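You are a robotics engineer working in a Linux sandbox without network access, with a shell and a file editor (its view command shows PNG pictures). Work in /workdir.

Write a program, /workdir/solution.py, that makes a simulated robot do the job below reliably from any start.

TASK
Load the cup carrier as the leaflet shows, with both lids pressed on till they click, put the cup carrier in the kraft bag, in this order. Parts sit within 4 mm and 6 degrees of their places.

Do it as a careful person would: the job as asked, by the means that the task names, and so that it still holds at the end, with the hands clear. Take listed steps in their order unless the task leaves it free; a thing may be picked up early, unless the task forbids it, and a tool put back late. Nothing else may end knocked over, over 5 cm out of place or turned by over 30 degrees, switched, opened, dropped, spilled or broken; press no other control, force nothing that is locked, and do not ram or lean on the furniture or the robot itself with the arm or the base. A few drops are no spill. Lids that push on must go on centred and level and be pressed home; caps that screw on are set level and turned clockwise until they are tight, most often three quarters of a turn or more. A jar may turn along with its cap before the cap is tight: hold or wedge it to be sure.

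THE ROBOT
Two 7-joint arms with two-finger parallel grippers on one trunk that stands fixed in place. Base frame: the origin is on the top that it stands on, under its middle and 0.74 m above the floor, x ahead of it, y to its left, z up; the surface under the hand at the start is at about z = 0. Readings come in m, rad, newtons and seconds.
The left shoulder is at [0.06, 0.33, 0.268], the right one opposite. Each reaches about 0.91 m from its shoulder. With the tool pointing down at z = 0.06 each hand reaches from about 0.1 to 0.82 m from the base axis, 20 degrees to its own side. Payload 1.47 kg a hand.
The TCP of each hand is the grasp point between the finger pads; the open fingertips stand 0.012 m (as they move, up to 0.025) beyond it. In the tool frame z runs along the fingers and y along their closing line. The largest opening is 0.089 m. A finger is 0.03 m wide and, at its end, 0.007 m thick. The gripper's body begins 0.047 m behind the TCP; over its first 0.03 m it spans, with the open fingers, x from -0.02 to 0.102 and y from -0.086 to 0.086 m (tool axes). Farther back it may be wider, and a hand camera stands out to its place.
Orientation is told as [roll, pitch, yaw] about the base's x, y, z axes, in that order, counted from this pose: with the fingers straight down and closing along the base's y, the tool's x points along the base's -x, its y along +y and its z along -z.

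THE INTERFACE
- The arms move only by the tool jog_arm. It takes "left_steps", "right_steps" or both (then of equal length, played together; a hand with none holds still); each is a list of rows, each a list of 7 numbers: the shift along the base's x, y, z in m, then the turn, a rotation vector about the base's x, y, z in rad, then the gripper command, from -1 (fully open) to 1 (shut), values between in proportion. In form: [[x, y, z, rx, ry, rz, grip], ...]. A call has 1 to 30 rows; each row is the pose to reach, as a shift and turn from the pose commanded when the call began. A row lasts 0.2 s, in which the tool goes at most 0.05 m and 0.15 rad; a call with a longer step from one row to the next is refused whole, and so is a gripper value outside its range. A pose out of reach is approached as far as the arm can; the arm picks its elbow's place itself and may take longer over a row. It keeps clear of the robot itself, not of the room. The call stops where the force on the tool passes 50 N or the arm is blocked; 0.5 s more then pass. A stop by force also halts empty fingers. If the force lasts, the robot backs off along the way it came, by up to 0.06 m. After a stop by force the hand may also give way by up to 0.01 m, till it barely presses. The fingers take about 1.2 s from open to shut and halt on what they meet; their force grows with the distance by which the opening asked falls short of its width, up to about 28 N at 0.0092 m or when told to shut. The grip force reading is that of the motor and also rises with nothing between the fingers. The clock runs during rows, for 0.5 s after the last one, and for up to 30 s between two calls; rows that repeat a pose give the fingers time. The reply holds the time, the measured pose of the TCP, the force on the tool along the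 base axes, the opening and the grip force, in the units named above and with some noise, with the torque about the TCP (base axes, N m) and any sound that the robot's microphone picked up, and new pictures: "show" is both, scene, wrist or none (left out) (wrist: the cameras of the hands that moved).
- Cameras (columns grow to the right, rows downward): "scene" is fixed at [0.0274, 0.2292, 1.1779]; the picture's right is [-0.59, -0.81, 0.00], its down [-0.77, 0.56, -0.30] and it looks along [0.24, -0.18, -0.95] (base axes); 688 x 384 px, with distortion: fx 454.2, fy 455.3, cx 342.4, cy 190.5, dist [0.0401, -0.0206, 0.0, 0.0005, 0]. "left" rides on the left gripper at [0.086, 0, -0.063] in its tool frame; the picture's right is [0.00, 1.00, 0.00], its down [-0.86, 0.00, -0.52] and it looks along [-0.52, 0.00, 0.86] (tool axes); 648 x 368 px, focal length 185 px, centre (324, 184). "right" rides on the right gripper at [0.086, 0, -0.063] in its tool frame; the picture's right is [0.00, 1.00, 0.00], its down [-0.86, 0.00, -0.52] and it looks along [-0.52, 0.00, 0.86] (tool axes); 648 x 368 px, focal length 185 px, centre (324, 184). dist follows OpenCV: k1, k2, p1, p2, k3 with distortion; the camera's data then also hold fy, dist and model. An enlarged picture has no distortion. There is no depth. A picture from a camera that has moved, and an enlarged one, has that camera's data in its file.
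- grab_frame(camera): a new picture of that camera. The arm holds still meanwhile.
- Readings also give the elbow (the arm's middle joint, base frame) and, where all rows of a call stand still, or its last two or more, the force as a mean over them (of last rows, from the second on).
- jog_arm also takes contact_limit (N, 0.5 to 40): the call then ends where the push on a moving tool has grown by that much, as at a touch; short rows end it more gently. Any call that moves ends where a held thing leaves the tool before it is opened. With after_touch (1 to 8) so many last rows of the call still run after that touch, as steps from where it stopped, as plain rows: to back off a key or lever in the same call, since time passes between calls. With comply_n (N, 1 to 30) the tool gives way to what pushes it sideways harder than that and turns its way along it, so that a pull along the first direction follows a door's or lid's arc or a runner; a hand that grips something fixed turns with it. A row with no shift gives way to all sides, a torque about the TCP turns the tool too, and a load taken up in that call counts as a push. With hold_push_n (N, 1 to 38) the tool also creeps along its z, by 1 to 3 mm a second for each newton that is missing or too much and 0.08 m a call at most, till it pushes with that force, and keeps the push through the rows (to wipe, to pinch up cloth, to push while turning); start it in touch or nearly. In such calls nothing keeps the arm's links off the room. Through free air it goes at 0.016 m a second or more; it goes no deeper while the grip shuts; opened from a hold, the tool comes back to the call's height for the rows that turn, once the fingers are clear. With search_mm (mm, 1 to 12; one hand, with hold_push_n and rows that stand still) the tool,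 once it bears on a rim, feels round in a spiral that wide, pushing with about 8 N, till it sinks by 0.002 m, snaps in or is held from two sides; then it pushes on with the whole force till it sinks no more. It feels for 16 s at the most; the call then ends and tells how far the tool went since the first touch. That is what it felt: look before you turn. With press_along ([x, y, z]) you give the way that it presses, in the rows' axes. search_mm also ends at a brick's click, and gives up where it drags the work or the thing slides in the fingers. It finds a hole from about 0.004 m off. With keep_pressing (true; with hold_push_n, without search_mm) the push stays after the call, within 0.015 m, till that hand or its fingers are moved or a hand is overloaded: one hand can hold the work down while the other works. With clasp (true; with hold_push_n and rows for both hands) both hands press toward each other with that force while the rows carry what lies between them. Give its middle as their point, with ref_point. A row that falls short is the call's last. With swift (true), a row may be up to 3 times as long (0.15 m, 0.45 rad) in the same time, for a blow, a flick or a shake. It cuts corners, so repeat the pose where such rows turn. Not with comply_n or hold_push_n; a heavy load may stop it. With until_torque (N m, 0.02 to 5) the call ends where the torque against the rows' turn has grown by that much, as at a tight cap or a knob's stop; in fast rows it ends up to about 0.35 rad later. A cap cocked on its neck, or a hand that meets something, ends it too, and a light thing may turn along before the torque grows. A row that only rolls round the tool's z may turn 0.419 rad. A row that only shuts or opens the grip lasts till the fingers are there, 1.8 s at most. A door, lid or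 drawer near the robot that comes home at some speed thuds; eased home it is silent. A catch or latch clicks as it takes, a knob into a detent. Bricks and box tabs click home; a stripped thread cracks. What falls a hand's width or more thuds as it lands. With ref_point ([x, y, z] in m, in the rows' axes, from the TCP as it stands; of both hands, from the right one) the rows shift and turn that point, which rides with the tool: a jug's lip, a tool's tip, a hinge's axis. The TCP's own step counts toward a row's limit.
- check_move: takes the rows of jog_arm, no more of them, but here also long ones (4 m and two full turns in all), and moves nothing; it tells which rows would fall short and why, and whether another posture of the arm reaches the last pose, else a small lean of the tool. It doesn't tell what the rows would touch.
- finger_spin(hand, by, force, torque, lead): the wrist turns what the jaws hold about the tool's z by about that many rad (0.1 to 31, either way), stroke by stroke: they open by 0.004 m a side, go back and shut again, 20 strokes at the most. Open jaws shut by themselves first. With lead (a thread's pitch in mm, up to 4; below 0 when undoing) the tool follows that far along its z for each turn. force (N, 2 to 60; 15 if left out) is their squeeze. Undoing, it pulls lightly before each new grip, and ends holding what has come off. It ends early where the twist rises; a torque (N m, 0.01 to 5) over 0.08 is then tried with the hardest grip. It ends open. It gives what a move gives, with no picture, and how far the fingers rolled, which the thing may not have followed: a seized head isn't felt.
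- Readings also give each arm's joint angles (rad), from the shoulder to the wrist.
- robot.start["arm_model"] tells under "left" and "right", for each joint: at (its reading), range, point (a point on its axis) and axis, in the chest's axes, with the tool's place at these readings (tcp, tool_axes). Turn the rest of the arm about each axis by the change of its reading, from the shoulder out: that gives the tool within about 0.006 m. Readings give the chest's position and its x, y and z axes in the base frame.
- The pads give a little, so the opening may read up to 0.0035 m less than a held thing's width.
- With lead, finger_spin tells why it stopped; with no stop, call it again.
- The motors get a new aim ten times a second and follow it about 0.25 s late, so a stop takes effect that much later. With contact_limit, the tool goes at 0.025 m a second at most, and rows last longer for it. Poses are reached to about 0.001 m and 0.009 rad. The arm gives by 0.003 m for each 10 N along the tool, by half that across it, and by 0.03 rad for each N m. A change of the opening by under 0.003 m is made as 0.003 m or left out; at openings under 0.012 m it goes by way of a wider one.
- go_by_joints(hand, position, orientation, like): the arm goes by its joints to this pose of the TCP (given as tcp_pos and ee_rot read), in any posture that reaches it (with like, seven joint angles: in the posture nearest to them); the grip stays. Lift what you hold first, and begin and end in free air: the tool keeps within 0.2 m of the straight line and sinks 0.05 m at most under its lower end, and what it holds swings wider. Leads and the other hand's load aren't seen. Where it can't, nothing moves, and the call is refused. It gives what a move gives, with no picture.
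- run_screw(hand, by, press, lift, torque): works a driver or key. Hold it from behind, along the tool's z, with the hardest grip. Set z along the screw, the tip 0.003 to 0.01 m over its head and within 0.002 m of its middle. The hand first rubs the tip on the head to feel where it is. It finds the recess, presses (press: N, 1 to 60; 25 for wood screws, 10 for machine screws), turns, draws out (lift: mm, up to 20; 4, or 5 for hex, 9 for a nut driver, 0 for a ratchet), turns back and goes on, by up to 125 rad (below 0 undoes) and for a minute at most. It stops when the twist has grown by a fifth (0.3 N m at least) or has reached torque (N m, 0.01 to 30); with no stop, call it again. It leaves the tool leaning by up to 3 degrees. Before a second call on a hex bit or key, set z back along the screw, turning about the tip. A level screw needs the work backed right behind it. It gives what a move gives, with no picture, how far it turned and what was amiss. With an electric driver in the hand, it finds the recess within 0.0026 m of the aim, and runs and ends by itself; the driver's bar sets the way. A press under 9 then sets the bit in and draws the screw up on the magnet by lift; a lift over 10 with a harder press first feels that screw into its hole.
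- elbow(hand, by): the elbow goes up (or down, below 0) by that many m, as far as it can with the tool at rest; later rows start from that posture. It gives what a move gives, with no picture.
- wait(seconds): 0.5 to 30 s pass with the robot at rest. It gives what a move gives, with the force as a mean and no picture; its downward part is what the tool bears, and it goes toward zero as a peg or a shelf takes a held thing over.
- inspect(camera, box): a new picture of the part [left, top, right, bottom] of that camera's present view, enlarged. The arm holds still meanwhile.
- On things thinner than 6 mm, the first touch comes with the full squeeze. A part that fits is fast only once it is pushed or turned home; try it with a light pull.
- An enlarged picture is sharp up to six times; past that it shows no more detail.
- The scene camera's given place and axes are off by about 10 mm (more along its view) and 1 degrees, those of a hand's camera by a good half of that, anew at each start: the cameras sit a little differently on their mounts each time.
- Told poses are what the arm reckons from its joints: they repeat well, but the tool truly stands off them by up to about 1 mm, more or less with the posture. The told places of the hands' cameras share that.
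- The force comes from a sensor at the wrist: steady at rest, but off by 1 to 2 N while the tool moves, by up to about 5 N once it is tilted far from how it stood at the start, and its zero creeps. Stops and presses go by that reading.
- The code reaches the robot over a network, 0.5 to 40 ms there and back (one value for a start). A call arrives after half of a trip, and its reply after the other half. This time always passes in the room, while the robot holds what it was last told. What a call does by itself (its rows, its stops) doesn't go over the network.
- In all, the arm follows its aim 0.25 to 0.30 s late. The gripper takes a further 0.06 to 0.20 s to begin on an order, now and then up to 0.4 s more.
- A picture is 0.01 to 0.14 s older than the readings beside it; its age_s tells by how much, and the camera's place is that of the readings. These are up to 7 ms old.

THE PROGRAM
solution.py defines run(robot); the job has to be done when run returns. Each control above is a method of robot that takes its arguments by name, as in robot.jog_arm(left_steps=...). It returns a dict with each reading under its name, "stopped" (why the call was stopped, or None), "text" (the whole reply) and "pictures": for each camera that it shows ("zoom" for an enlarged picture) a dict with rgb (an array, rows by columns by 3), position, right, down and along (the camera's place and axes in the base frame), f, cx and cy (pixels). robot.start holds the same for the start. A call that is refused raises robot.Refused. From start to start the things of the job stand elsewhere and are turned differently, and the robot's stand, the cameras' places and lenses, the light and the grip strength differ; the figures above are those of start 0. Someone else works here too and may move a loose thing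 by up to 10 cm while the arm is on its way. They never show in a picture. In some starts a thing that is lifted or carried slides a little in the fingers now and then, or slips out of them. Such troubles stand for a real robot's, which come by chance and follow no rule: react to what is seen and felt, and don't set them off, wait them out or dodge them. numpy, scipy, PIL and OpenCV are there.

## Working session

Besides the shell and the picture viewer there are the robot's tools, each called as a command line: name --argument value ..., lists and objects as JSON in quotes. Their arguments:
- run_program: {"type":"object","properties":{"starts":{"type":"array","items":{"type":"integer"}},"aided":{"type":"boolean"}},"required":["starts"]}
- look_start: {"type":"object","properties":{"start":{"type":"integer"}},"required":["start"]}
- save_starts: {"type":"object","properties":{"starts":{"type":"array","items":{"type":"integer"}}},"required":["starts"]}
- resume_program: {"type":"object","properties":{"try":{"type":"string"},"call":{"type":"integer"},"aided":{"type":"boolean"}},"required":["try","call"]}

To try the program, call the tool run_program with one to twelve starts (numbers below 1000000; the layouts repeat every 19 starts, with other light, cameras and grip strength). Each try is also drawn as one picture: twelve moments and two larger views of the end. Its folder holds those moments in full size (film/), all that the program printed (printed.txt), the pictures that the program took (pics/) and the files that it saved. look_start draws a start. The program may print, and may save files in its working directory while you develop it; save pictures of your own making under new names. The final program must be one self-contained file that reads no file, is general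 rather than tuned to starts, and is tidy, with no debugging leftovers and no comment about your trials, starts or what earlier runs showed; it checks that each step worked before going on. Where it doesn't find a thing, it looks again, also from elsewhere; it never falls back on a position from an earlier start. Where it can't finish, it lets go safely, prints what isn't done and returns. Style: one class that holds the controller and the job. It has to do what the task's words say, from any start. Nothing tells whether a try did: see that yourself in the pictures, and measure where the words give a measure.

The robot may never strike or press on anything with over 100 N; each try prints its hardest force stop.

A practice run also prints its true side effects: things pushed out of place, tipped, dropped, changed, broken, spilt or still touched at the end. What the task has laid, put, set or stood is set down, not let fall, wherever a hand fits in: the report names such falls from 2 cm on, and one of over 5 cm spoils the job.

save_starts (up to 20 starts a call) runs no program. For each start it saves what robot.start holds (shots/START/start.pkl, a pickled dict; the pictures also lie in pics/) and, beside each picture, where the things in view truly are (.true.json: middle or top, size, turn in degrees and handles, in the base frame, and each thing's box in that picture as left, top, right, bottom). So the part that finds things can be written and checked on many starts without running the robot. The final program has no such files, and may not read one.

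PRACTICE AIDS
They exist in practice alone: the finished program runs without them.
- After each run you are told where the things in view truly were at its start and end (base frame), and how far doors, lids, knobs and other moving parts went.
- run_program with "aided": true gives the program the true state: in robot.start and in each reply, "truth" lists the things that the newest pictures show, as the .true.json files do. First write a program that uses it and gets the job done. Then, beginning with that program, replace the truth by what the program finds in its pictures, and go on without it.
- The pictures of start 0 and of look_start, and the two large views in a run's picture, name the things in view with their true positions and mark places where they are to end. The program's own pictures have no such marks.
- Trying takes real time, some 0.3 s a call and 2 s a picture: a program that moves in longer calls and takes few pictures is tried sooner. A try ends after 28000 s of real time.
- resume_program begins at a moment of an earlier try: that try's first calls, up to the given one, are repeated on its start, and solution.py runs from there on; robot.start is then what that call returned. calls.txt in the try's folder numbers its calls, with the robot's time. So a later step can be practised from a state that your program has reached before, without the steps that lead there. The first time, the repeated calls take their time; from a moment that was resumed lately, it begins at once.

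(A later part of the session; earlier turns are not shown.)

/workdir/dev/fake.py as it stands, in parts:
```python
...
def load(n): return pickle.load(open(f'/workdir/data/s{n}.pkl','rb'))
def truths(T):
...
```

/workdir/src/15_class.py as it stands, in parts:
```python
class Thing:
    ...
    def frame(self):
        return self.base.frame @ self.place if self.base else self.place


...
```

```bash
cd /workdir && cat dev/fake.py dev/par.sh dev/pl.py dev/s1.py dev/ba0.py dev/ba1.py dev/grid.py
```

```text
import pickle,sys,json,numpy as np
sys.path.insert(0,'/workdir/dev')
np.set_printoptions(precision=3,suppress=True,linewidth=200)
class Fake:
    class Refused(Exception): pass
    def __init__(s,n): s.start=pickle.load(open(f'/workdir/shots/{n}/start.pkl','rb'))
def load(n): return pickle.load(open(f'/workdir/data/s{n}.pkl','rb'))
def truths(T):
    import sol
    K={'cup carrier':'carrier','black tea cup':'cup','green tea cup':'cup','syrup vial':'vial','paper-wrapped straw':'straw','napkin bundle':'napkin','sip lid':'lid','kraft bag':'bag','leaflet':'leaflet','straw stand':'stand'}
    out=[]
    for t in T:
        if t['name'] not in K: continue
        k=K[t['name']]
        if k=='bag':
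            c=np.array(t['corners']); d=c[2]-c[1]; f=sol.pose((*c.mean(0)[:2],0),sol.Z*np.arctan2(d[1],d[0]))
        else: f=sol.pose((*t['centre'][:2],t['foot_top_z'][0]),sol.Z*np.radians(t['yaw']))
        if not any(o.kind==k and np.linalg.norm(o.frame[:2,3]-f[:2,3])<0.02 for o in out):
            out.append(sol.Thing(k,f,colour={'black':'red','green':'green'}.get(t['name'][:5])))
    return out
#!/bin/sh
export OMP_NUM_THREADS=1 OPENBLAS_NUM_THREADS=1
cd /workdir; python3 $1 0 1 2 3 4 5 6 7 8 9 > /tmp/a.txt 2>&1 &  python3 $1 10 11 12 13 14 15 16 17 18 > /tmp/b.txt 2>&1; wait; cat /tmp/a.txt /tmp/b.txt
import sys,time; sys.path.insert(0,'dev')
from fake import *; from sol import *
def show(k,p):
    tilt=np.arcsin((p.way.tool[:3,2]@np.cross(p.way.tool[:3,1],Z)))
    return k[:3]+' %s%+.0f %.1f/%.1f'%(p.hand[0],np.degrees(tilt),p.pick.margin,p.place.margin)
for n in map(int,sys.argv[1:]):
    t=time.time(); c=Packer(Fake(n)); c.things=truths(load(n)['truth'])
    of=lambda k:sorted(c.all(k),key=lambda x:x.colour!='red')
    car=of('carrier')[0]; o=[]
    for k in('vial','napkin','cup','lid','straw','carrier'):
        seats=[(u,pose(Z*0.115)) for u in of('cup')] if k=='lid' else [(of('bag')[0],pose((0.015,0,0.003),Z*np.pi/2))] if k=='carrier' else [(car,pose(s)) for s in SEATS[k]]
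        for i,x in enumerate(of(k)):
            S=seats[:1] if k=='cup' else seats
            p=c.plan(x,[b.frame@q for b,q in S],c.picks(x))
            if not p or p.place.margin<0.08:
                pk=list(c.picks(x))
                if not pk: o.append('NOPICK')
                else:
                    f,sh=c.plan_carrier_shift(x,S,pk)
                    if sh:
                        o.append('SHIFT %s %s %d'%(show('',sh),f[:2,3],np.degrees(np.arctan2(f[1,0],f[0,0])))); car.place=f; c.working=sh.hand
                        p=c.plan(x,[b.frame@q for b,q in S],c.picks(x))
                    else: o.append('NOSHIFT')
            if p: c.working=p.hand
            o.append(show(k,p) if p else k+' NONE')
            x.base,x.place=seats.pop(p.number if p else 0)
    print(n,' | '.join(o),round(time.time()-t),flush=True)


def run(robot):
    import time, pickle
    np.set_printoptions(precision=3,suppress=True,linewidth=200)
    c=Packer(robot); log=[]; truth={}
    def note(r):
        for t in r['truth']: truth[(t['name'],tuple(np.round(t['centre'],2)))]=t
    note(robot.start)
    def sweep(h,spot,phase,tag):
        views=[]
        for k in range(5):
            tool=pose((*spot,0.34),Z*(phase+k*2*np.pi/5))@pose(turn=Y*0.25*(k%3-1))@DOWN
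            q=c.plain_posture(h,tool)
            if q is not None and c.transit_gap(h,q[None])[0]>0: views.append(q)
        views.sort(key=lambda q:q[6],reverse=bool(c.joints(h)[6]>0))
        for q in views:
            if not c.travel(h,q): print('no travel',q,c.joints(h)); continue
            c.call('wait',seconds=0.5)
            r=robot.grab_frame(camera=h); note(r)
            log.append(dict(hand=h,tag=tag,pic=r['pictures'][h],tool=c.tool(h),joints={k:c.joints(k) for k in SIDE}))
        print(h,spot,len(views),c.reply['time'])
    c.park('left')
    sweep('right',(0.3,-0.28),0,'a'); sweep('right',(0.26,-0.06),0.6,'a')
    c.park('right')
    sweep('left',(0.26,0.06),0.6,'a'); sweep('left',(0.3,0.28),0,'a')
    for t in truth.values():
        if t['name']=='leaflet': c.things.append(SimpleNamespace(kind='leaflet',frame=pose((*t['centre'][:2],0),Z*np.radians(t['yaw']))))
    if c.things:
        sweep('left',(0.25,0.52),0.3,'b'); sweep('left',(0.08,0.58),0.9,'b')
    c.park('left')
    pickle.dump(dict(log=log,truth=list(truth.values())),open('log.pkl','wb'))
import pickle,sys,cv2,numpy as np,time
from scipy.spatial.transform import Rotation as Rot
from scipy.optimize import least_squares
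np.set_printoptions(precision=4,suppress=True,linewidth=200)
R0=np.diag([-1.,1,-1])
def camR(p):
    M=np.stack([p['right'],p['down'],p['along']],1); u,_,v=np.linalg.svd(M); return u@v
def feats(p):
    g=cv2.cvtColor(p['rgb'],cv2.COLOR_RGB2GRAY)
    g=(255*(g/255.)**0.6).astype(np.uint8)
    k,d=cv2.SIFT_create(contrastThreshold=0.015,enable_precise_upscale=True).detectAndCompute(g,None)
    return np.array([x.pt for x in k]),d
def calib(pics,off=0.5,fitf=False):
    F=[feats(p) for p in pics]
    A=[]
    for i in range(len(pics)):
        for j in range(i):
            if np.linalg.norm(pics[i]['position']-pics[j]['position'])<0.03: continue
            m=cv2.BFMatcher().knnMatch(F[i][1],F[j][1],k=2)
            for a,b in m:
                if a.distance<0.75*b.distance: A.append((i,j,*F[i][0][a.queryIdx],*F[j][0][a.trainIdx]))
    A=np.array(A); I=A[:,0].astype(int);J=A[:,1].astype(int)
    Rs=np.array([camR(p) for p in pics]);Cs=np.array([p['position'] for p in pics]);K=np.array([[p['f'],p['cx'],p['cy']] for p in pics])
    def res(x):
        Rr=Rs@Rot.from_rotvec(x[:3]).as_matrix(); C=Cs+Rs@x[3:6]
        s=1+(x[6] if fitf else 0)
        def ray(I,uv):
            v=np.c_[(uv+off-K[I,1:])/K[I,:1]/s,np.ones(len(I))]; return np.einsum('nij,nj->ni',Rr[I],v)
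        a=ray(I,A[:,2:4]);b=ray(J,A[:,4:6]);t=C[I]-C[J]
        na=np.cross(t,b);nb=np.cross(a,t)
        e=(a*na).sum(1)
        ga=np.einsum('nij,ni->nj',Rr[I],na)[:,:2]/K[I,:1];gb=np.einsum('nij,ni->nj',Rr[J],nb)[:,:2]/K[J,:1]
        return e/np.sqrt((ga**2).sum(1)+(gb**2).sum(1))
    x=np.zeros(7)
    for sc in(10,3,1,0.5):
        r=least_squares(lambda x:np.r_[res(x),x*10],x,loss='cauchy',f_scale=sc,x_scale=0.01); x=r.x
    e=res(x); ok=abs(e)<2
    print('n',len(e),ok.sum(),'med',np.median(abs(e[ok])),'x',x*1000)
    return x
if __name__=='__main__':
    L=pickle.load(open(sys.argv[1],'rb'))
    for h in('left','right'):
        P=[l for l in L if l['hand']==h]
        for l in P[::2]:
            p=l['pic'];Rt=Rot.from_euler('xyz',l['read'][h+'_ee_rot']).as_matrix()@R0
            print(Rt.T@(p['position']-l['read'][h+'_tcp_pos']),Rt.T@p['along'],p['age_s'])
        for off in (0,0.5):
          for ff in(False,True):
            t=time.time();calib([l['pic'] for l in P],off,ff)
        calib([l['pic'] for l in P[::2]]);calib([l['pic'] for l in P[1::2]]);print(time.time()-t)
        calib([l['pic'] for l in P[:8]]);calib([l['pic'] for l in P[8:]])
import sys; sys.path.insert(0,'/workdir/dev')
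from ba0 import *
def calib2(pics,fitf=False,x0=None):
    F=[feats(p) for p in pics]
    Rs=np.array([camR(p) for p in pics]);Cs=np.array([p['position'] for p in pics]);K=np.array([[p['f'],p['cx'],p['cy']] for p in pics])
    A=[]
    for i in range(len(pics)):
        for j in range(i):
            if np.linalg.norm(Cs[i]-Cs[j])<0.03 or F[i][1] is None or F[j][1] is None: continue
            m=cv2.BFMatcher().knnMatch(F[i][1],F[j][1],k=2)
            for a,b in m:
                if a.distance<0.7*b.distance and np.linalg.norm((F[i][0][a.queryIdx]-K[i,1:])/K[i,0]-(F[j][0][a.trainIdx]-K[j,1:])/K[j,0])>0.02: A.append((i,j,*F[i][0][a.queryIdx],*F[j][0][a.trainIdx]))
    A=np.array(A)
    def res(x,A,full=False):
        I=A[:,0].astype(int);J=A[:,1].astype(int)
        Rr=Rs@Rot.from_rotvec(x[:3]).as_matrix(); C=Cs+Rs@x[3:6]
        s=1+(x[6] if fitf else 0)
        def ray(I,uv):
            v=np.c_[(uv+0.5-K[I,1:])/K[I,:1]/s,np.ones(len(I))]; return np.einsum('nij,nj->ni',Rr[I],v)
        a=ray(I,A[:,2:4]);b=ray(J,A[:,4:6]);t=C[I]-C[J]
        na=np.cross(t,b);nb=np.cross(a,t)
        e=(a*na).sum(1)
        ga=np.einsum('nij,ni->nj',Rr[I],na)[:,:2]/K[I,:1]/s;gb=np.einsum('nij,ni->nj',Rr[J],nb)[:,:2]/K[J,:1]/s
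        e=e/np.sqrt((ga**2).sum(1)+(gb**2).sum(1))
        if full:
            n=np.cross(a,b); la=(np.cross(-t,b)*n).sum(1)/(n*n).sum(1); return e,C[I]+a*la[:,None]
        return e
    x=np.zeros(7)
    e,X=res(x,A,True); A=A[(abs(e)<25)&(X[:,2]>-0.05)&(X[:,2]<0.28)]
    for sc in(5,2,1):
        r=least_squares(lambda x:np.r_[res(x,A),x*30],x,loss='cauchy',f_scale=sc,x_scale=0.01,bounds=(-0.04,0.04)); x=r.x
    e,X=res(x,A,True); ok=abs(e)<2
    z=X[ok,2]; 
    print('n',len(e),ok.sum(),'med',np.median(abs(e[ok])),'x',x*1000,'table z',np.median(z[abs(z)<0.004])*1e3)
    return x
class Cam:
    def __init__(s,p,x):
        R=camR(p); s.R=R@Rot.from_rotvec(x[:3]).as_matrix(); s.C=p['position']+R@x[3:6]; s.f=p['f']*(1+x[6]); s.c=np.array([p['cx'],p['cy']])-0.5; s.im=p['rgb']
    def proj(s,X):
        v=(X-s.C)@s.R; return s.f*v[...,:2]/v[...,2:]+s.c
    def ray(s,u): return s.R@np.r_[(np.array(u)-s.c)/s.f,1]
def rect(cam,O,U,V,ur,vr,res=0.0003,step=0.01,gam=0.7):
    u=np.arange(ur[0],ur[1],res);v=np.arange(vr[1],vr[0],-res)
    X=np.array(O)+u[None,:,None]*np.array(U)+v[:,None,None]*np.array(V)
    m=cam.proj(X).astype(np.float32)
    im=cv2.remap(cam.im[:,:,::-1],m[...,0],m[...,1],cv2.INTER_CUBIC); im=(255*(im/255.)**gam).astype(np.uint8); ov=im.copy()
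    for a in np.arange(np.ceil(ur[0]/step),ur[1]/step)*step:
        k=int(round((a-ur[0])/res)); cv2.line(ov,(k,0),(k,len(v)),(255,255,0),1); 
        if round(a/step)%2==0: cv2.putText(im,'%d'%round(a*1e3),(k-8,10),0,0.35,(0,255,255),1)
    for a in np.arange(np.ceil(vr[0]/step),vr[1]/step)*step:
        k=int(round((vr[1]-a)/res)); cv2.line(ov,(0,k),(len(u),k),(255,255,0),1)
        if round(a/step)%2==0: cv2.putText(im,'%d'%round(a*1e3),(0,k+3),0,0.35,(0,255,255),1)
    return cv2.addWeighted(im,0.75,ov,0.25,0)
if __name__=='__main__':
    L=pickle.load(open(sys.argv[1],'rb'))
    P=[l['pic'] for l in L if l['hand']=='right' and l['name'][0]=='c' and l['name'][1].isdigit()]
    calib2(P);calib2(P,True);calib2(P[::5])
    P=[l['pic'] for l in L if l['hand']=='right' and not l['name'].startswith('hand')]
    calib2(P,True);x=calib2(P);np.save('dev/x5r.npy',x)
import sys,cv2,numpy as np
out,n=sys.argv[1],int(sys.argv[2]); fs=sys.argv[3:]
rot=False; sc=1; gam=1
l=[]
for f in fs:
    if f=='-r': rot=True; continue
    if f.startswith('-s'): sc=float(f[2:]); continue
    if f.startswith('-g'): gam=float(f[2:]); continue
    im=cv2.imread(f)
    if rot: im=im[::-1,::-1].copy()
    if gam!=1: im=(255*(im/255.)**gam).astype(np.uint8)
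    if sc!=1: im=cv2.resize(im,None,fx=sc,fy=sc,interpolation=cv2.INTER_AREA if sc<1 else cv2.INTER_CUBIC)
    cv2.putText(im,f.split('/')[-1][:-4],(4,14),0,0.45,(0,255,255),1)
    l.append(im)
H=max(i.shape[0] for i in l);W=max(i.shape[1] for i in l)
l=[cv2.copyMakeBorder(i,0,H-i.shape[0],0,W-i.shape[1],cv2.BORDER_CONSTANT) for i in l]
while len(l)%n: l.append(np.zeros_like(l[0]))
cv2.imwrite(out,np.vstack([np.hstack(l[i:i+n]) for i in range(0,len(l),n)]))
```

```bash
cd /workdir && cat dev/ovl.py dev/e5.py dev/e6.py dev/base.py; cat > dev/sheet.py <<'E'
import sys; sys.path.insert(0,'dev')
from fake import *
import cv2
n=int(sys.argv[1]); D=load(n); idx=list(map(int,sys.argv[2:]))
l=[]
for i in idx:
    e=D['log'][i]; im=e['pic']['rgb'][:,:,::-1].copy(); cv2.putText(im,f"{n}/{i} {e['hand']}",(4,14),0,0.5,(0,255,255),1); l.append(im)
while len(l)%3: l.append(np.zeros_like(l[0]))
cv2.imwrite('/tmp/o.png',np.vstack([np.hstack(l[i:i+3]) for i in range(0,len(l),3)]))
for t in truths(D['truth']): print(t.kind,t.colour,t.frame[:3,3],round(np.degrees(np.arctan2(t.frame[1,0],t.frame[0,0]))))
E
python3 dev/sheet.py 3 0 2 4 6 8 10 12 15 17
```

```text
import pickle,sys
src=open('/workdir/src/00_head.py').read()+'''
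class J:
    def __init__(s,start):
        s.robot=SimpleNamespace(start=start); s.reply=start; s.arms={h:s.build_arm(h) for h in SIDE}
    def joints(s,h): return np.array(s.reply[h+'_joint angles'])
'''+open('/workdir/src/20_kin.py').read()
exec(src)
out=[]
for st in (3,4,6,8,12,15,1,13,14):
    d=pickle.load(open(f'/workdir/shots/{st}/start.pkl','rb')); j=J(d); p=d['pictures']['scene']
    im=cv2.resize(p['rgb'][:,:,::-1],None,fx=1,fy=1); m=np.zeros(im.shape[:2],np.uint8)
    R=np.stack([p['right'],p['down'],p['along']],1)
    S=[MAST]+[np.c_[j.spheres(h,j.joints(h),OPEN)[0][0],j.spheres(h,j.joints(h),OPEN)[1]] for h in SIDE]
    for s in S:
        m[:]=0
        for c in s:
            v=(c[:3]-p['position'])@R
            if v[2]<0.12: continue
            u=cv2.projectPoints(v[None],np.zeros(3),np.zeros(3),np.array([[p['f'],0,p['cx']],[0,p.get('fy',p['f']),p['cy']],[0,0,1]]),np.array(p.get('dist',[0]*5),float))[0].ravel()
            if abs(u).max()<3000: cv2.circle(m,tuple(int(x) for x in u),int(p['f']*c[3]/v[2]),255,-1)
        cv2.drawContours(im,cv2.findContours(m,cv2.RETR_LIST,cv2.CHAIN_APPROX_NONE)[0],-1,(0,255,0),1)
    print(st,[np.round(j.tool_at(h,j.joints(h))[0,:3,3]-d[h+'_tcp_pos'],4) for h in SIDE],[j.robot_gap(h,j.joints(h),OPEN) for h in SIDE])
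    out.append(im)
cv2.imwrite('/workdir/pics/a.png',np.vstack([np.hstack(out[i:i+3]) for i in (0,3,6)]))
print(j.folded('left',0,0.15,0.58),j.folded('right',2.8,0.35,0.5),j.tool_at('right',j.folded('right',2.8,0.35,0.5)),j.tool_at('left',j.folded('left',2.8,0.35,0.5)))
def run(robot):
    b=B2(robot)
    T={}
    for t in robot.start['truth']: T.setdefault(t['name'],[]).append(t)
    c=T['cup carrier'][0]; cy=np.radians(c['yaw']); C=np.array(c['centre'])*[1,1,0]
    def car(x,y,z): return C+Rot.from_euler('z',cy).apply([x,y,z])
    def rep(h,tag):
        r=b.last; extra=[l for l in r['text'].split('\n') if not l.startswith(('left_','right_','chest','time')) and 'joints allow' not in l]
        print('##',tag,'p',r[h+'_tcp_pos'],'F',r[h+'_contact_force'],r.get(h+'_mean force'),'T',r[h+'_ft_torque'],'w',r[h+'_grip_width'],r[h+'_gripper_force'],r['stopped'],extra)
    def grip(h,w):
        b.g[h]=float(np.clip(1-2*w/0.089,-1,1)); b.last=robot.jog_arm(**{h+'_steps':[[0,0,0,0,0,0,b.g[h]]]*3}); rep(h,'grip %.3f'%w)
    def tr(name):
        r=robot.grab_frame(camera='scene'); print([ (t['centre'],t['yaw'],t['tilt'],t['foot_top_z']) for t in r['truth'] if name in t['name']])
    def move(h,name,src,dst,zg,Rs,Rd,wopen,wgrip,lim=5,over=0.006,after=None):
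        src=np.array(src,float);up=np.array([0,0,1.])
        grip(h,wopen); b.goj(h,[*src[:2],0.33],Rs); b.go(h,[*src[:2],zg+0.05]); b.shot(h,name+'_a'); b.go(h,[*src[:2],zg],contact_limit=8);rep(h,'down')
        grip(h,wgrip); b.go(h,[*src[:2],0.33]); b.last=robot.wait(seconds=0.5); rep(h,'lifted'); b.shot(h,name+'_b')
        b.goj(h,[*dst[:2],0.33],Rd); z=zg-src[2]+dst[2]
        b.go(h,[*dst[:2],z+0.06]); b.shot(h,name+'_c'); tr(name)
        b.go(h,[*dst[:2],z-over],contact_limit=lim); rep(h,'set expected z %.4f'%z); b.last=robot.wait(seconds=0.5); rep(h,'wait')
        if after: after(h)
        grip(h,wopen); p=b.cmd[h][0]; b.go(h,[*p[:2],0.25]);b.shot(h,name+'_d'); b.go(h,[*p[:2],0.33]); tr(name)
    grip('right',0); b.goj('right',[0.243,-0.41,0.36],rot(1.57)); b.go('right',[0.243,-0.41,0.22],contact_limit=3); rep('right','bag handle'); b.shot('right','bagh'); b.go('right',[0.243,-0.41,0.4])
    b.goj('right',[0.2,-0.55,0.5],rot(0))
    move('left','vial',[0.353,0.426,0],car(0.049,0.036,0.004),0.075,rot(-0.5),rot(cy+3.14-0.3),0.04,0.012)
    move('left','napkin',[0.19,0.202,0.005],car(0,0.036,0.004),0.097,rot(np.radians(176+90),-0.3),rot(cy-1.5708,-0.3),0.066,0.044)
    move('left','black',[0.41,0.303,0],car(-0.0515,-0.0175,0.004),0.108,rot(-1),rot(cy-0.15),0.085,0.048,lim=8,over=0.01)
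    def press(h):
        for f in (10,15,20,25,30):
            b.last=robot.jog_arm(left_steps=[[0,0,0,0,0,0,b.g[h]]]*5,hold_push_n=f); rep(h,'press %d'%f); b.cmd[h]=b.pose(h)
            if 'click' in b.last['text']: break
    move('left','lid',[0.335,0.081,0],car(-0.0515,-0.0175,0.114),0.028,rot(-1),rot(cy-0.15),0.08,0.044,lim=5,over=0.008,after=press)
    move('left','straw',[0.315,0.193,0.005],car(-0.08,0.036,0.004),0.155,rot(3.0),rot(cy-0.8),0.026,0.002)
    b.save()
def run(robot):
    b=B2(robot)
    def goq(h,q):
        p,R,_,_=b.K[h].fk(np.array(q))
        try: b.last=robot.go_by_joints(hand=h,position=p.tolist(),orientation=Rot.from_matrix(R@R0).as_euler('xyz').tolist(),like=list(q))
        except robot.Refused as e: print('refused',q,e)
        b.last=robot.wait(seconds=0.5); b.cmd[h]=b.pose(h); print(q,b.last[h+'_joint angles'])
    b.goj('right',[0.25,-0.22,0.45],rot(1.8,-0.95))
    for i,q in enumerate([[0,-0.2,0,1.5,0,1.7,2.5],[-0.8,-0.2,0,1.5,0,1.7,2.5],[-1.57,-0.2,0,1.5,0,1.7,2.5],[-2.3,-0.2,0,1.5,0,1.7,2.5],[-3.0,-0.2,0,1.5,0,1.7,2.5]]):
        goq('left',q); b.zoom('right','arm%d'%i,[0.06,0.33,0.38],1.25)
    goq('left',[-2.3,-0.2,0,1.5,0,1.7,2.5]);goq('left',[-1.57,-0.2,0,1.5,0,1.7,2.5])
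    b.goj('right',[0.5,0.1,0.42],rot(2.6,-0.95));b.zoom('right','arm5',[0.06,0.33,0.38],1.0)
    b.goj('right',[0.3,-0.3,0.42],rot(2.4,-0.8));b.zoom('right','pole3',[0.0,0.0,0.3],1.0)
    goq('right',[-0.7,-0.2,0,1.5,0,1.7,1.0]);goq('right',[-1.57,-0.2,0,1.5,0,1.7,0.2]);goq('right',[-1.9,-0.2,0,1.5,0,2.4,0.0]);b.shot('right','pole4')
    b.save()
import numpy as np, cv2, pickle, time
from scipy.spatial.transform import Rotation as Rot
np.set_printoptions(precision=4,suppress=True,linewidth=200)
R0=np.diag([-1.,1,-1])
def rot(yaw=0,pitch=0,roll=0):
    return Rot.from_euler('xyz',[roll,pitch,yaw]).as_matrix()@R0
class B:
    def __init__(s,robot):
        s.r=robot; s.last=robot.start; s.log=[]
        s.cmd={h:(np.array(s.last[h+'_tcp_pos']),Rot.from_euler('xyz',s.last[h+'_ee_rot']).as_matrix()@R0) for h in('left','right')}
        s.g={'left':-1,'right':-1}
    def pose(s,h):
        return np.array(s.last[h+'_tcp_pos']),Rot.from_euler('xyz',s.last[h+'_ee_rot']).as_matrix()@R0
    def go(s,h,p,R=None,g=None,step=0.045,**kw):
        if g is not None: s.g[h]=g
        while True:
            p0,Ra=s.cmd[h]; Rb=Ra if R is None else R
            d=np.array(p)-p0; w=Rot.from_matrix(Rb@Ra.T).as_rotvec()
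            n=max(1,int(np.ceil(max(np.linalg.norm(d)/step,np.linalg.norm(w)/0.14))))
            m=min(n,30)
            rows=[[*map(float,d*(i+1)/n),*map(float,w*(i+1)/n),s.g[h]] for i in range(m)]
            s.last=s.r.jog_arm(**{h+'_steps':rows},**kw)
            s.cmd[h]=(p0+d*m/n,Rot.from_rotvec(w*m/n).as_matrix()@Ra)
            if s.last['stopped']:
                print('STOP',s.last['stopped']); s.cmd[h]=s.pose(h); break
            if m==n: break
        pm,Rm=s.pose(h)
        print(h,'go',np.array(p),'err',pm-p,Rot.from_matrix(Rm@Rb.T).as_rotvec(),'q',s.last[h+'_joint angles'],'t',s.last['time'])
        return s.last
    def shot(s,h,name='',box=None):
        r=s.r.grab_frame(camera=h) if box is None else s.r.inspect(camera=h,box=box)
        p=r['pictures'][h if box is None else 'zoom']
        s.log.append(dict(name=name,hand=h,box=box,pic=p,read={k:v for k,v in s.last.items() if k!='pictures'},own={k:v for k,v in r.items() if k!='pictures'}))
        if name: cv2.imwrite(name+'.png',p['rgb'][:,:,::-1])
        return p
    def save(s): pickle.dump(s.log,open('log.pkl','wb'))
    def truth(s,name): return [t for t in s.r.start['truth'] if name in t['name']]
    def view(s,h,target,dist,yaw,elev):
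        # camera looks at target from dist, heading yaw, elev below horizontal
        R=rot(yaw,pitch=elev-np.arctan2(0.8556,0.5177))
        along=R@np.array([-0.5177,0,0.8556])
        c=np.array(target)-dist*along
        return s.go(h,c-R@np.array([0.0862,0,-0.063]),R)
carrier None [0.237 0.211 0.   ] 16
cup red [0.408 0.359 0.   ] -55
vial None [0.078 0.554 0.   ] 159
cup green [0.302 0.668 0.   ] -52
vial None [0.129 0.588 0.   ] 80
straw None [0.356 0.529 0.005] -59
straw None [0.314 0.503 0.005] -59
napkin None [0.249 0.464 0.005] -149
lid None [0.177 0.356 0.   ] -164
lid None [0.077 0.682 0.   ] 15
bag None [ 0.255 -0.11   0.   ] 0
stand None [0.292 0.49  0.   ] -149
leaflet None [0.593 0.406 0.   ] -96
```

View /tmp/o.png

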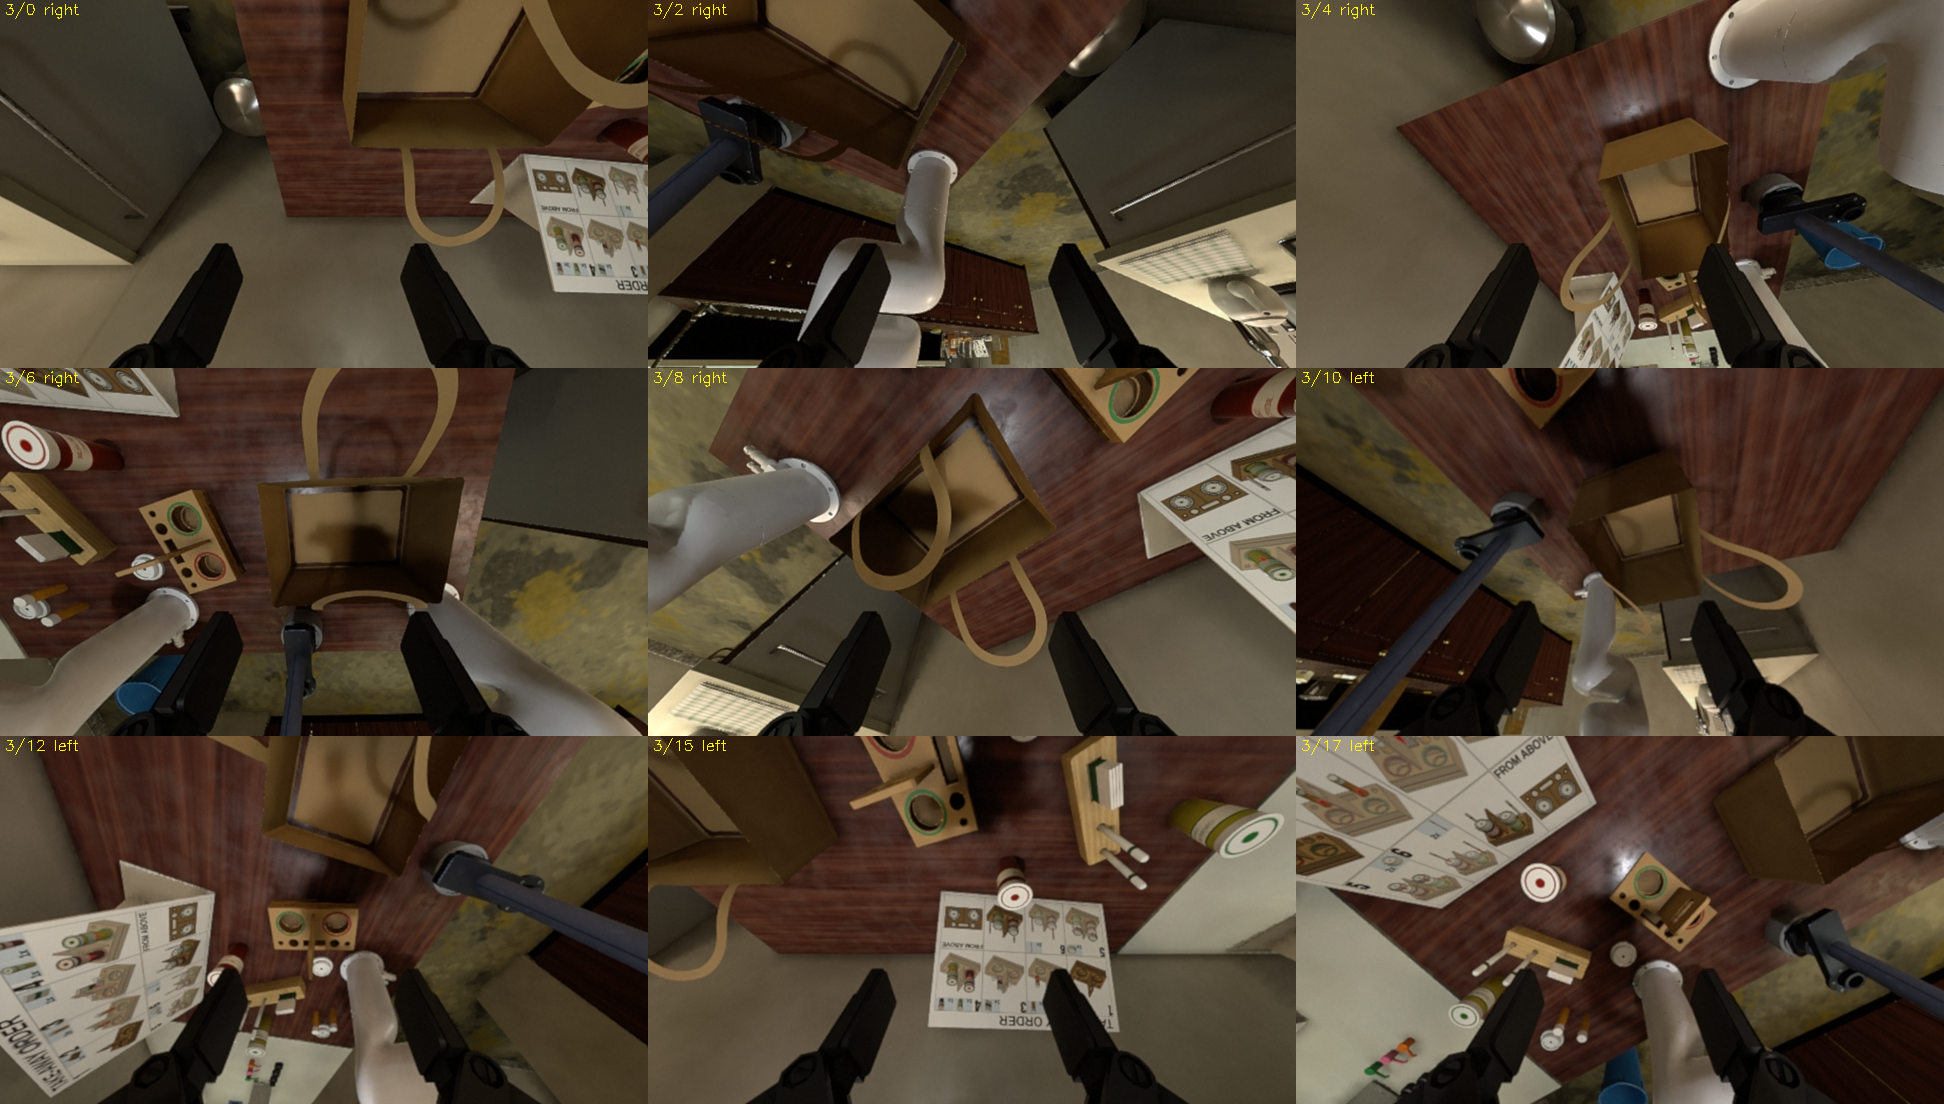

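```bash
cd /workdir && cat > /tmp/x.py <<'E'
import sys; sys.path.insert(0,'dev')
from fake import *
import cv2
l=[]
for n in range(19):
    D=load(n); T=truths(D['truth']); P=np.array([t.frame[:3,3] for t in T if t.kind not in('leaflet',)])
    def sc(e):
        p=e['pic']; v=(P-p['position'])@np.stack([p['right'],p['down'],p['along']],1); u=185*v[:,:2]/v[:,2:]
        return (((abs(u[:,0])<280)&(u[:,1]>-170)&(u[:,1]<70)&(v[:,2]>0))/v[:,2]).sum()
    e=max(D['log'],key=sc); im=e['pic']['rgb'][:,:,::-1].copy(); cv2.putText(im,f"{n} {e['hand']}",(4,14),0,0.5,(0,255,255),1); l.append(im[:270,74:574])
while len(l)%4: l.append(np.zeros_like(l[0]))
cv2.imwrite('/tmp/o.png',np.vstack([np.hstack(l[i:i+4]) for i in range(0,len(l),4)]))
E
python3 /tmp/x.py
```

```text
(no output)
```

View /tmp/o.png

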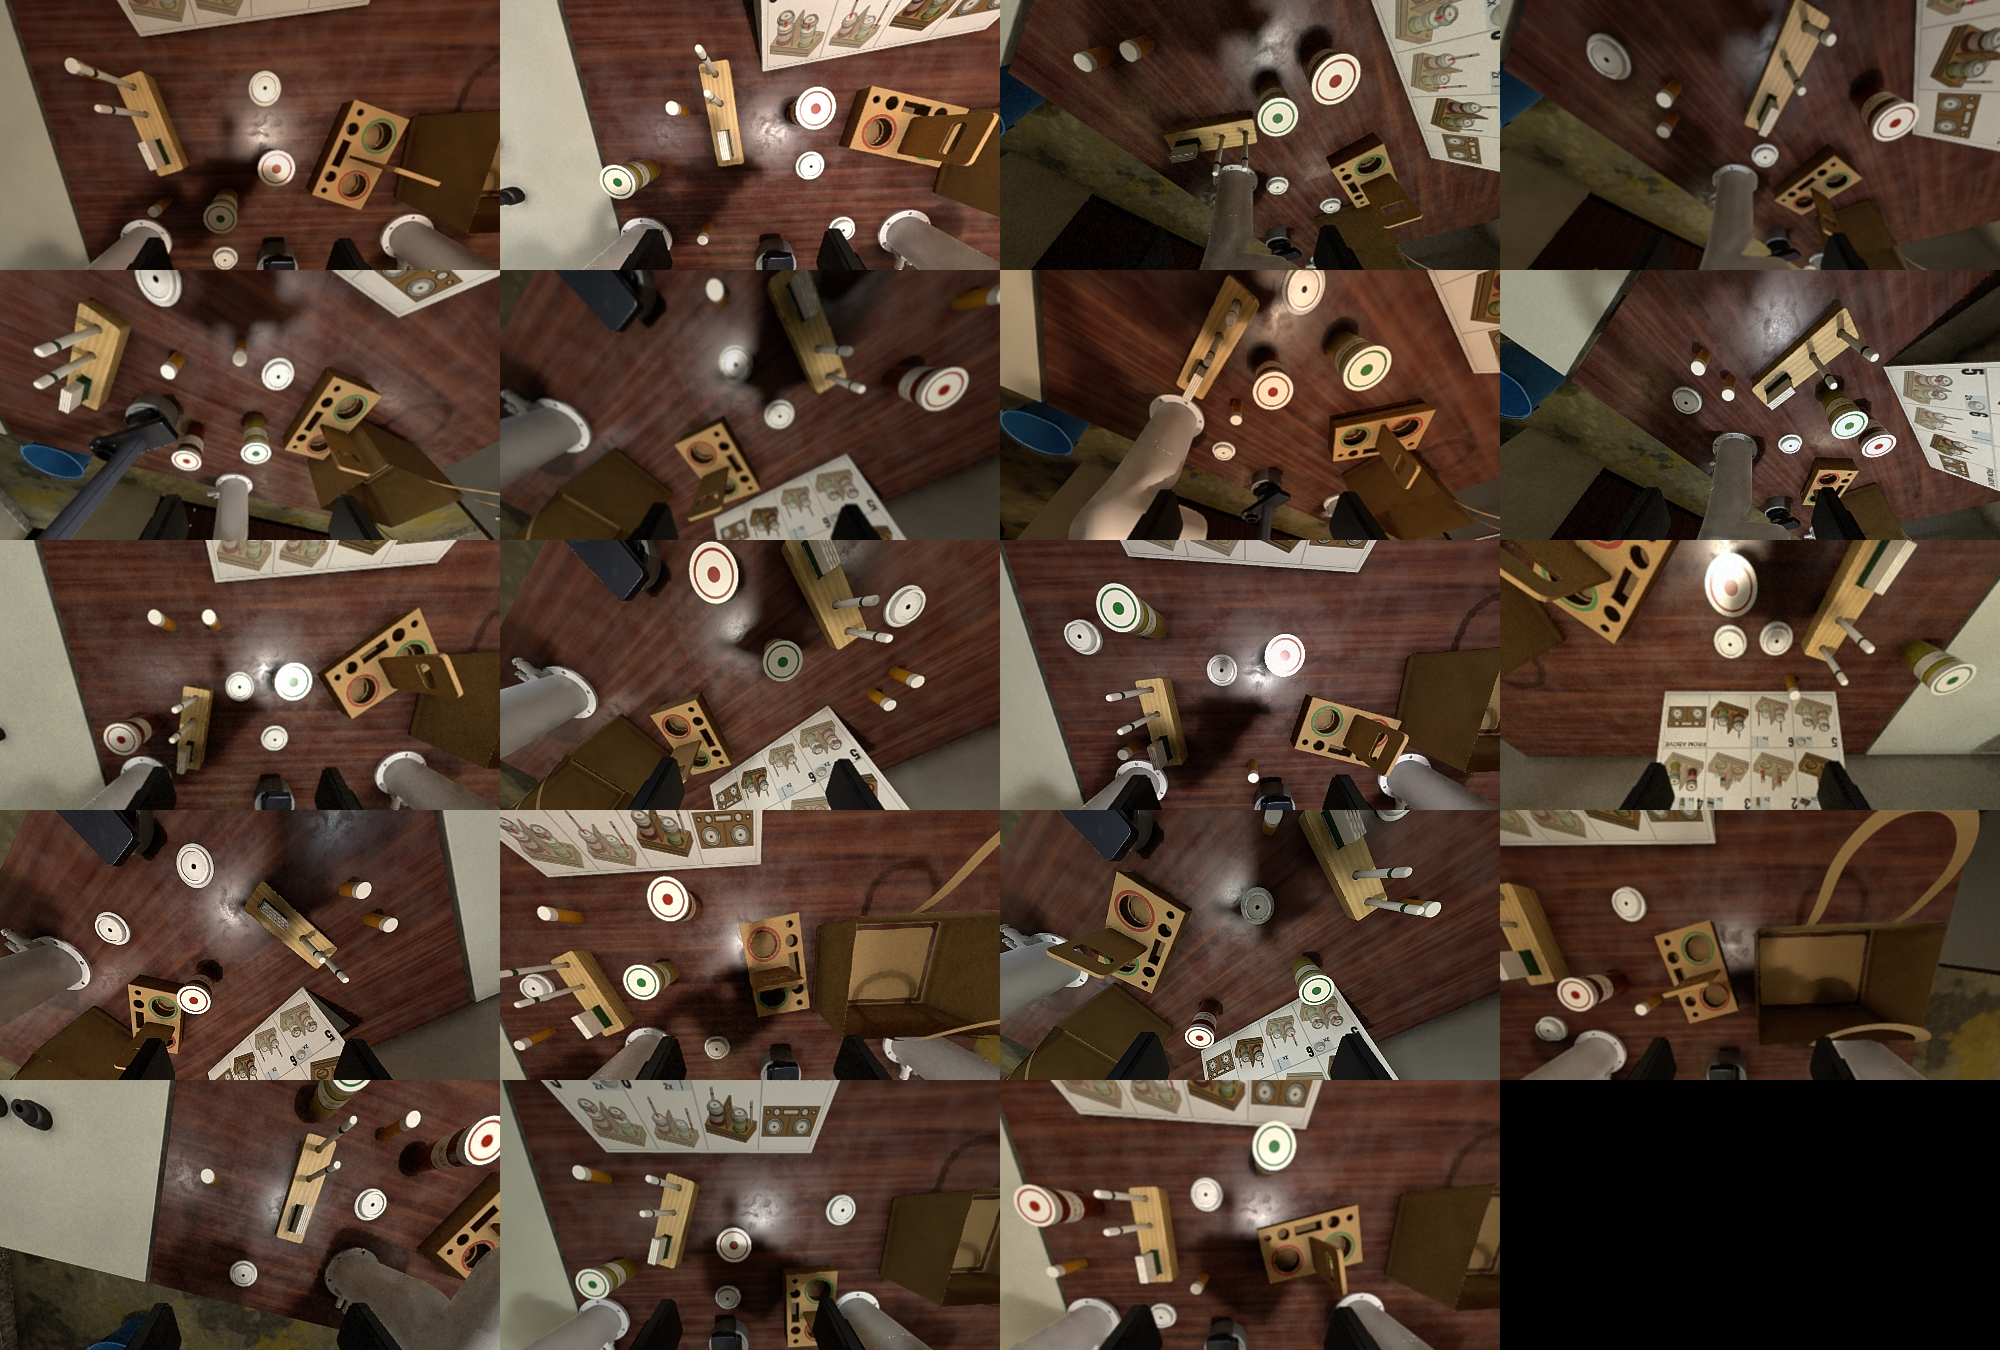

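```bash
cd /workdir && cat > /tmp/x.py <<'E'
import pickle,cv2,numpy as np
for r in('006','007'):
    L=pickle.load(open(f'runs/{r}_start5/log.pkl','rb'))
    print([(l['name'],l['hand'][0],round(l['pic']['f'])) for l in L])
E
python3 /tmp/x.py; ls runs/006_start5 runs/007_start5
```

```text
[('c0', 'r', 185), ('c0_0', 'r', 555), ('c0_1', 'r', 555), ('c0_2', 'r', 555), ('c0_3', 'r', 555), ('c1', 'r', 185), ('c1_0', 'r', 555), ('c1_1', 'r', 555), ('c1_2', 'r', 555), ('c1_3', 'r', 555), ('c2', 'r', 185), ('c2_0', 'r', 555), ('c2_1', 'r', 555), ('c2_2', 'r', 555), ('c2_3', 'r', 555), ('c3', 'r', 185), ('c3_0', 'r', 555), ('c3_1', 'r', 555), ('c3_2', 'r', 555), ('c3_3', 'r', 555), ('c4', 'r', 185), ('c4_0', 'r', 555), ('c4_1', 'r', 555), ('c4_2', 'r', 555), ('c4_3', 'r', 555), ('c5', 'r', 185), ('c5_0', 'r', 555), ('c5_1', 'r', 555), ('c5_2', 'r', 555), ('c5_3', 'r', 555), ('c6', 'r', 185), ('c6_0', 'r', 555), ('c6_1', 'r', 555), ('c6_2', 'r', 555), ('c6_3', 'r', 555), ('c7', 'r', 185), ('c7_0', 'r', 555), ('c7_1', 'r', 555), ('c7_2', 'r', 555), ('c7_3', 'r', 555), ('c8', 'r', 185), ('c8_0', 'r', 555), ('c8_1', 'r', 555), ('c8_2', 'r', 555), ('c8_3', 'r', 555), ('car0', 'r', 553), ('car1', 'r', 553), ('car2', 'r', 553), ('car3', 'r', 553), ('car4', 'r', 555), ('lid0', 'r', 1110), ('lid1', 'r', 1110), ('cup0', 'r', 1098), ('stand0', 'r', 553), ('stand1', 'r', 553), ('vial0', 'r', 1110), ('vial1', 'r', 1098), ('pole0', 'r', 185), ('polez0', 'r', 553), ('pole2', 'r', 185), ('polez2', 'r', 555), ('bag0', 'r', 277), ('bag1', 'r', 277), ('bag2', 'r', 277), ('bag3', 'r', 277), ('bag4', 'r', 277), ('hand0', 'r', 314), ('sc0', 's', 511), ('hand1', 'r', 314), ('sc1', 's', 511), ('hand2', 'r', 314), ('sc2', 's', 511), ('hand3', 'r', 314), ('sc3', 's', 511), ('hand4', 'r', 314), ('sc4',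 's', 511)]
[('bagh', 'r', 185), ('vial_a', 'l', 185), ('vial_b', 'l', 185), ('vial_c', 'l', 185), ('vial_d', 'l', 185), ('napkin_a', 'l', 185), ('napkin_b', 'l', 185), ('napkin_c', 'l', 185), ('napkin_d', 'l', 185), ('black_a', 'l', 185), ('black_b', 'l', 185), ('black_c', 'l', 185), ('black_d', 'l', 185), ('lid_a', 'l', 185), ('lid_b', 'l', 185), ('lid_c', 'l', 185), ('lid_d', 'l', 185), ('straw_a', 'l', 185), ('straw_b', 'l', 185), ('straw_c', 'l', 185), ('straw_d', 'l', 185)]
runs/006_start5:
bag0.png
bag1.png
bag2.png
bag3.png
bag4.png
c0.png
c0_0.png
c0_1.png
c0_2.png
c0_3.png
c1.png
c1_0.png
c1_1.png
c1_2.png
c1_3.png
c2.png
c2_0.png
c2_1.png
c2_2.png
c2_3.png
c3.png
c3_0.png
c3_1.png
c3_2.png
c3_3.png
c4.png
c4_0.png
c4_1.png
c4_2.png
c4_3.png
c5.png
c5_0.png
c5_1.png
c5_2.png
c5_3.png
c6.png
c6_0.png
c6_1.png
c6_2.png
c6_3.png
c7.png
c7_0.png
c7_1.png
c7_2.png
c7_3.png
c8.png
c8_0.png
c8_1.png
c8_2.png
c8_3.png
calls.txt
car0.png
car1.png
car2.png
car3.png
car4.png
cup0.png
film
film.png
hand0.png
hand1.png
hand2.png
hand3.png
hand4.png
lid0.png
lid1.png
log.pkl
pics
pole0.png
pole2.png
polez0.png
polez2.png
printed.txt
sc0.png
sc1.png
sc2.png
sc3.png
sc4.png
solution.py
stand0.png
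stand1.png
vial0.png
vial1.png

runs/007_start5:
bagh.png
black_a.png
black_b.png
black_c.png
black_d.png
calls.txt
film
film.png
lid_a.png
lid_b.png
lid_c.png
lid_d.png
log.pkl
napkin_a.png
napkin_b.png
napkin_c.png
napkin_d.png
pics
printed.txt
solution.py
straw_a.png
straw_b.png
straw_c.png
straw_d.png
vial_a.png
vial_b.png
vial_c.png
vial_d.png
```

```bash
cd /workdir && A=runs/006_start5; B=runs/007_start5; python3 dev/grid.py /tmp/o.png 3 -g0.8 $A/car0.png $A/lid0.png $A/cup0.png $A/stand0.png $A/vial0.png $A/bag0.png $B/vial_c.png $B/napkin_c.png $B/black_c.png $B/lid_c.png $B/straw_c.png $B/straw_d.png
```

```text
(no output)
```

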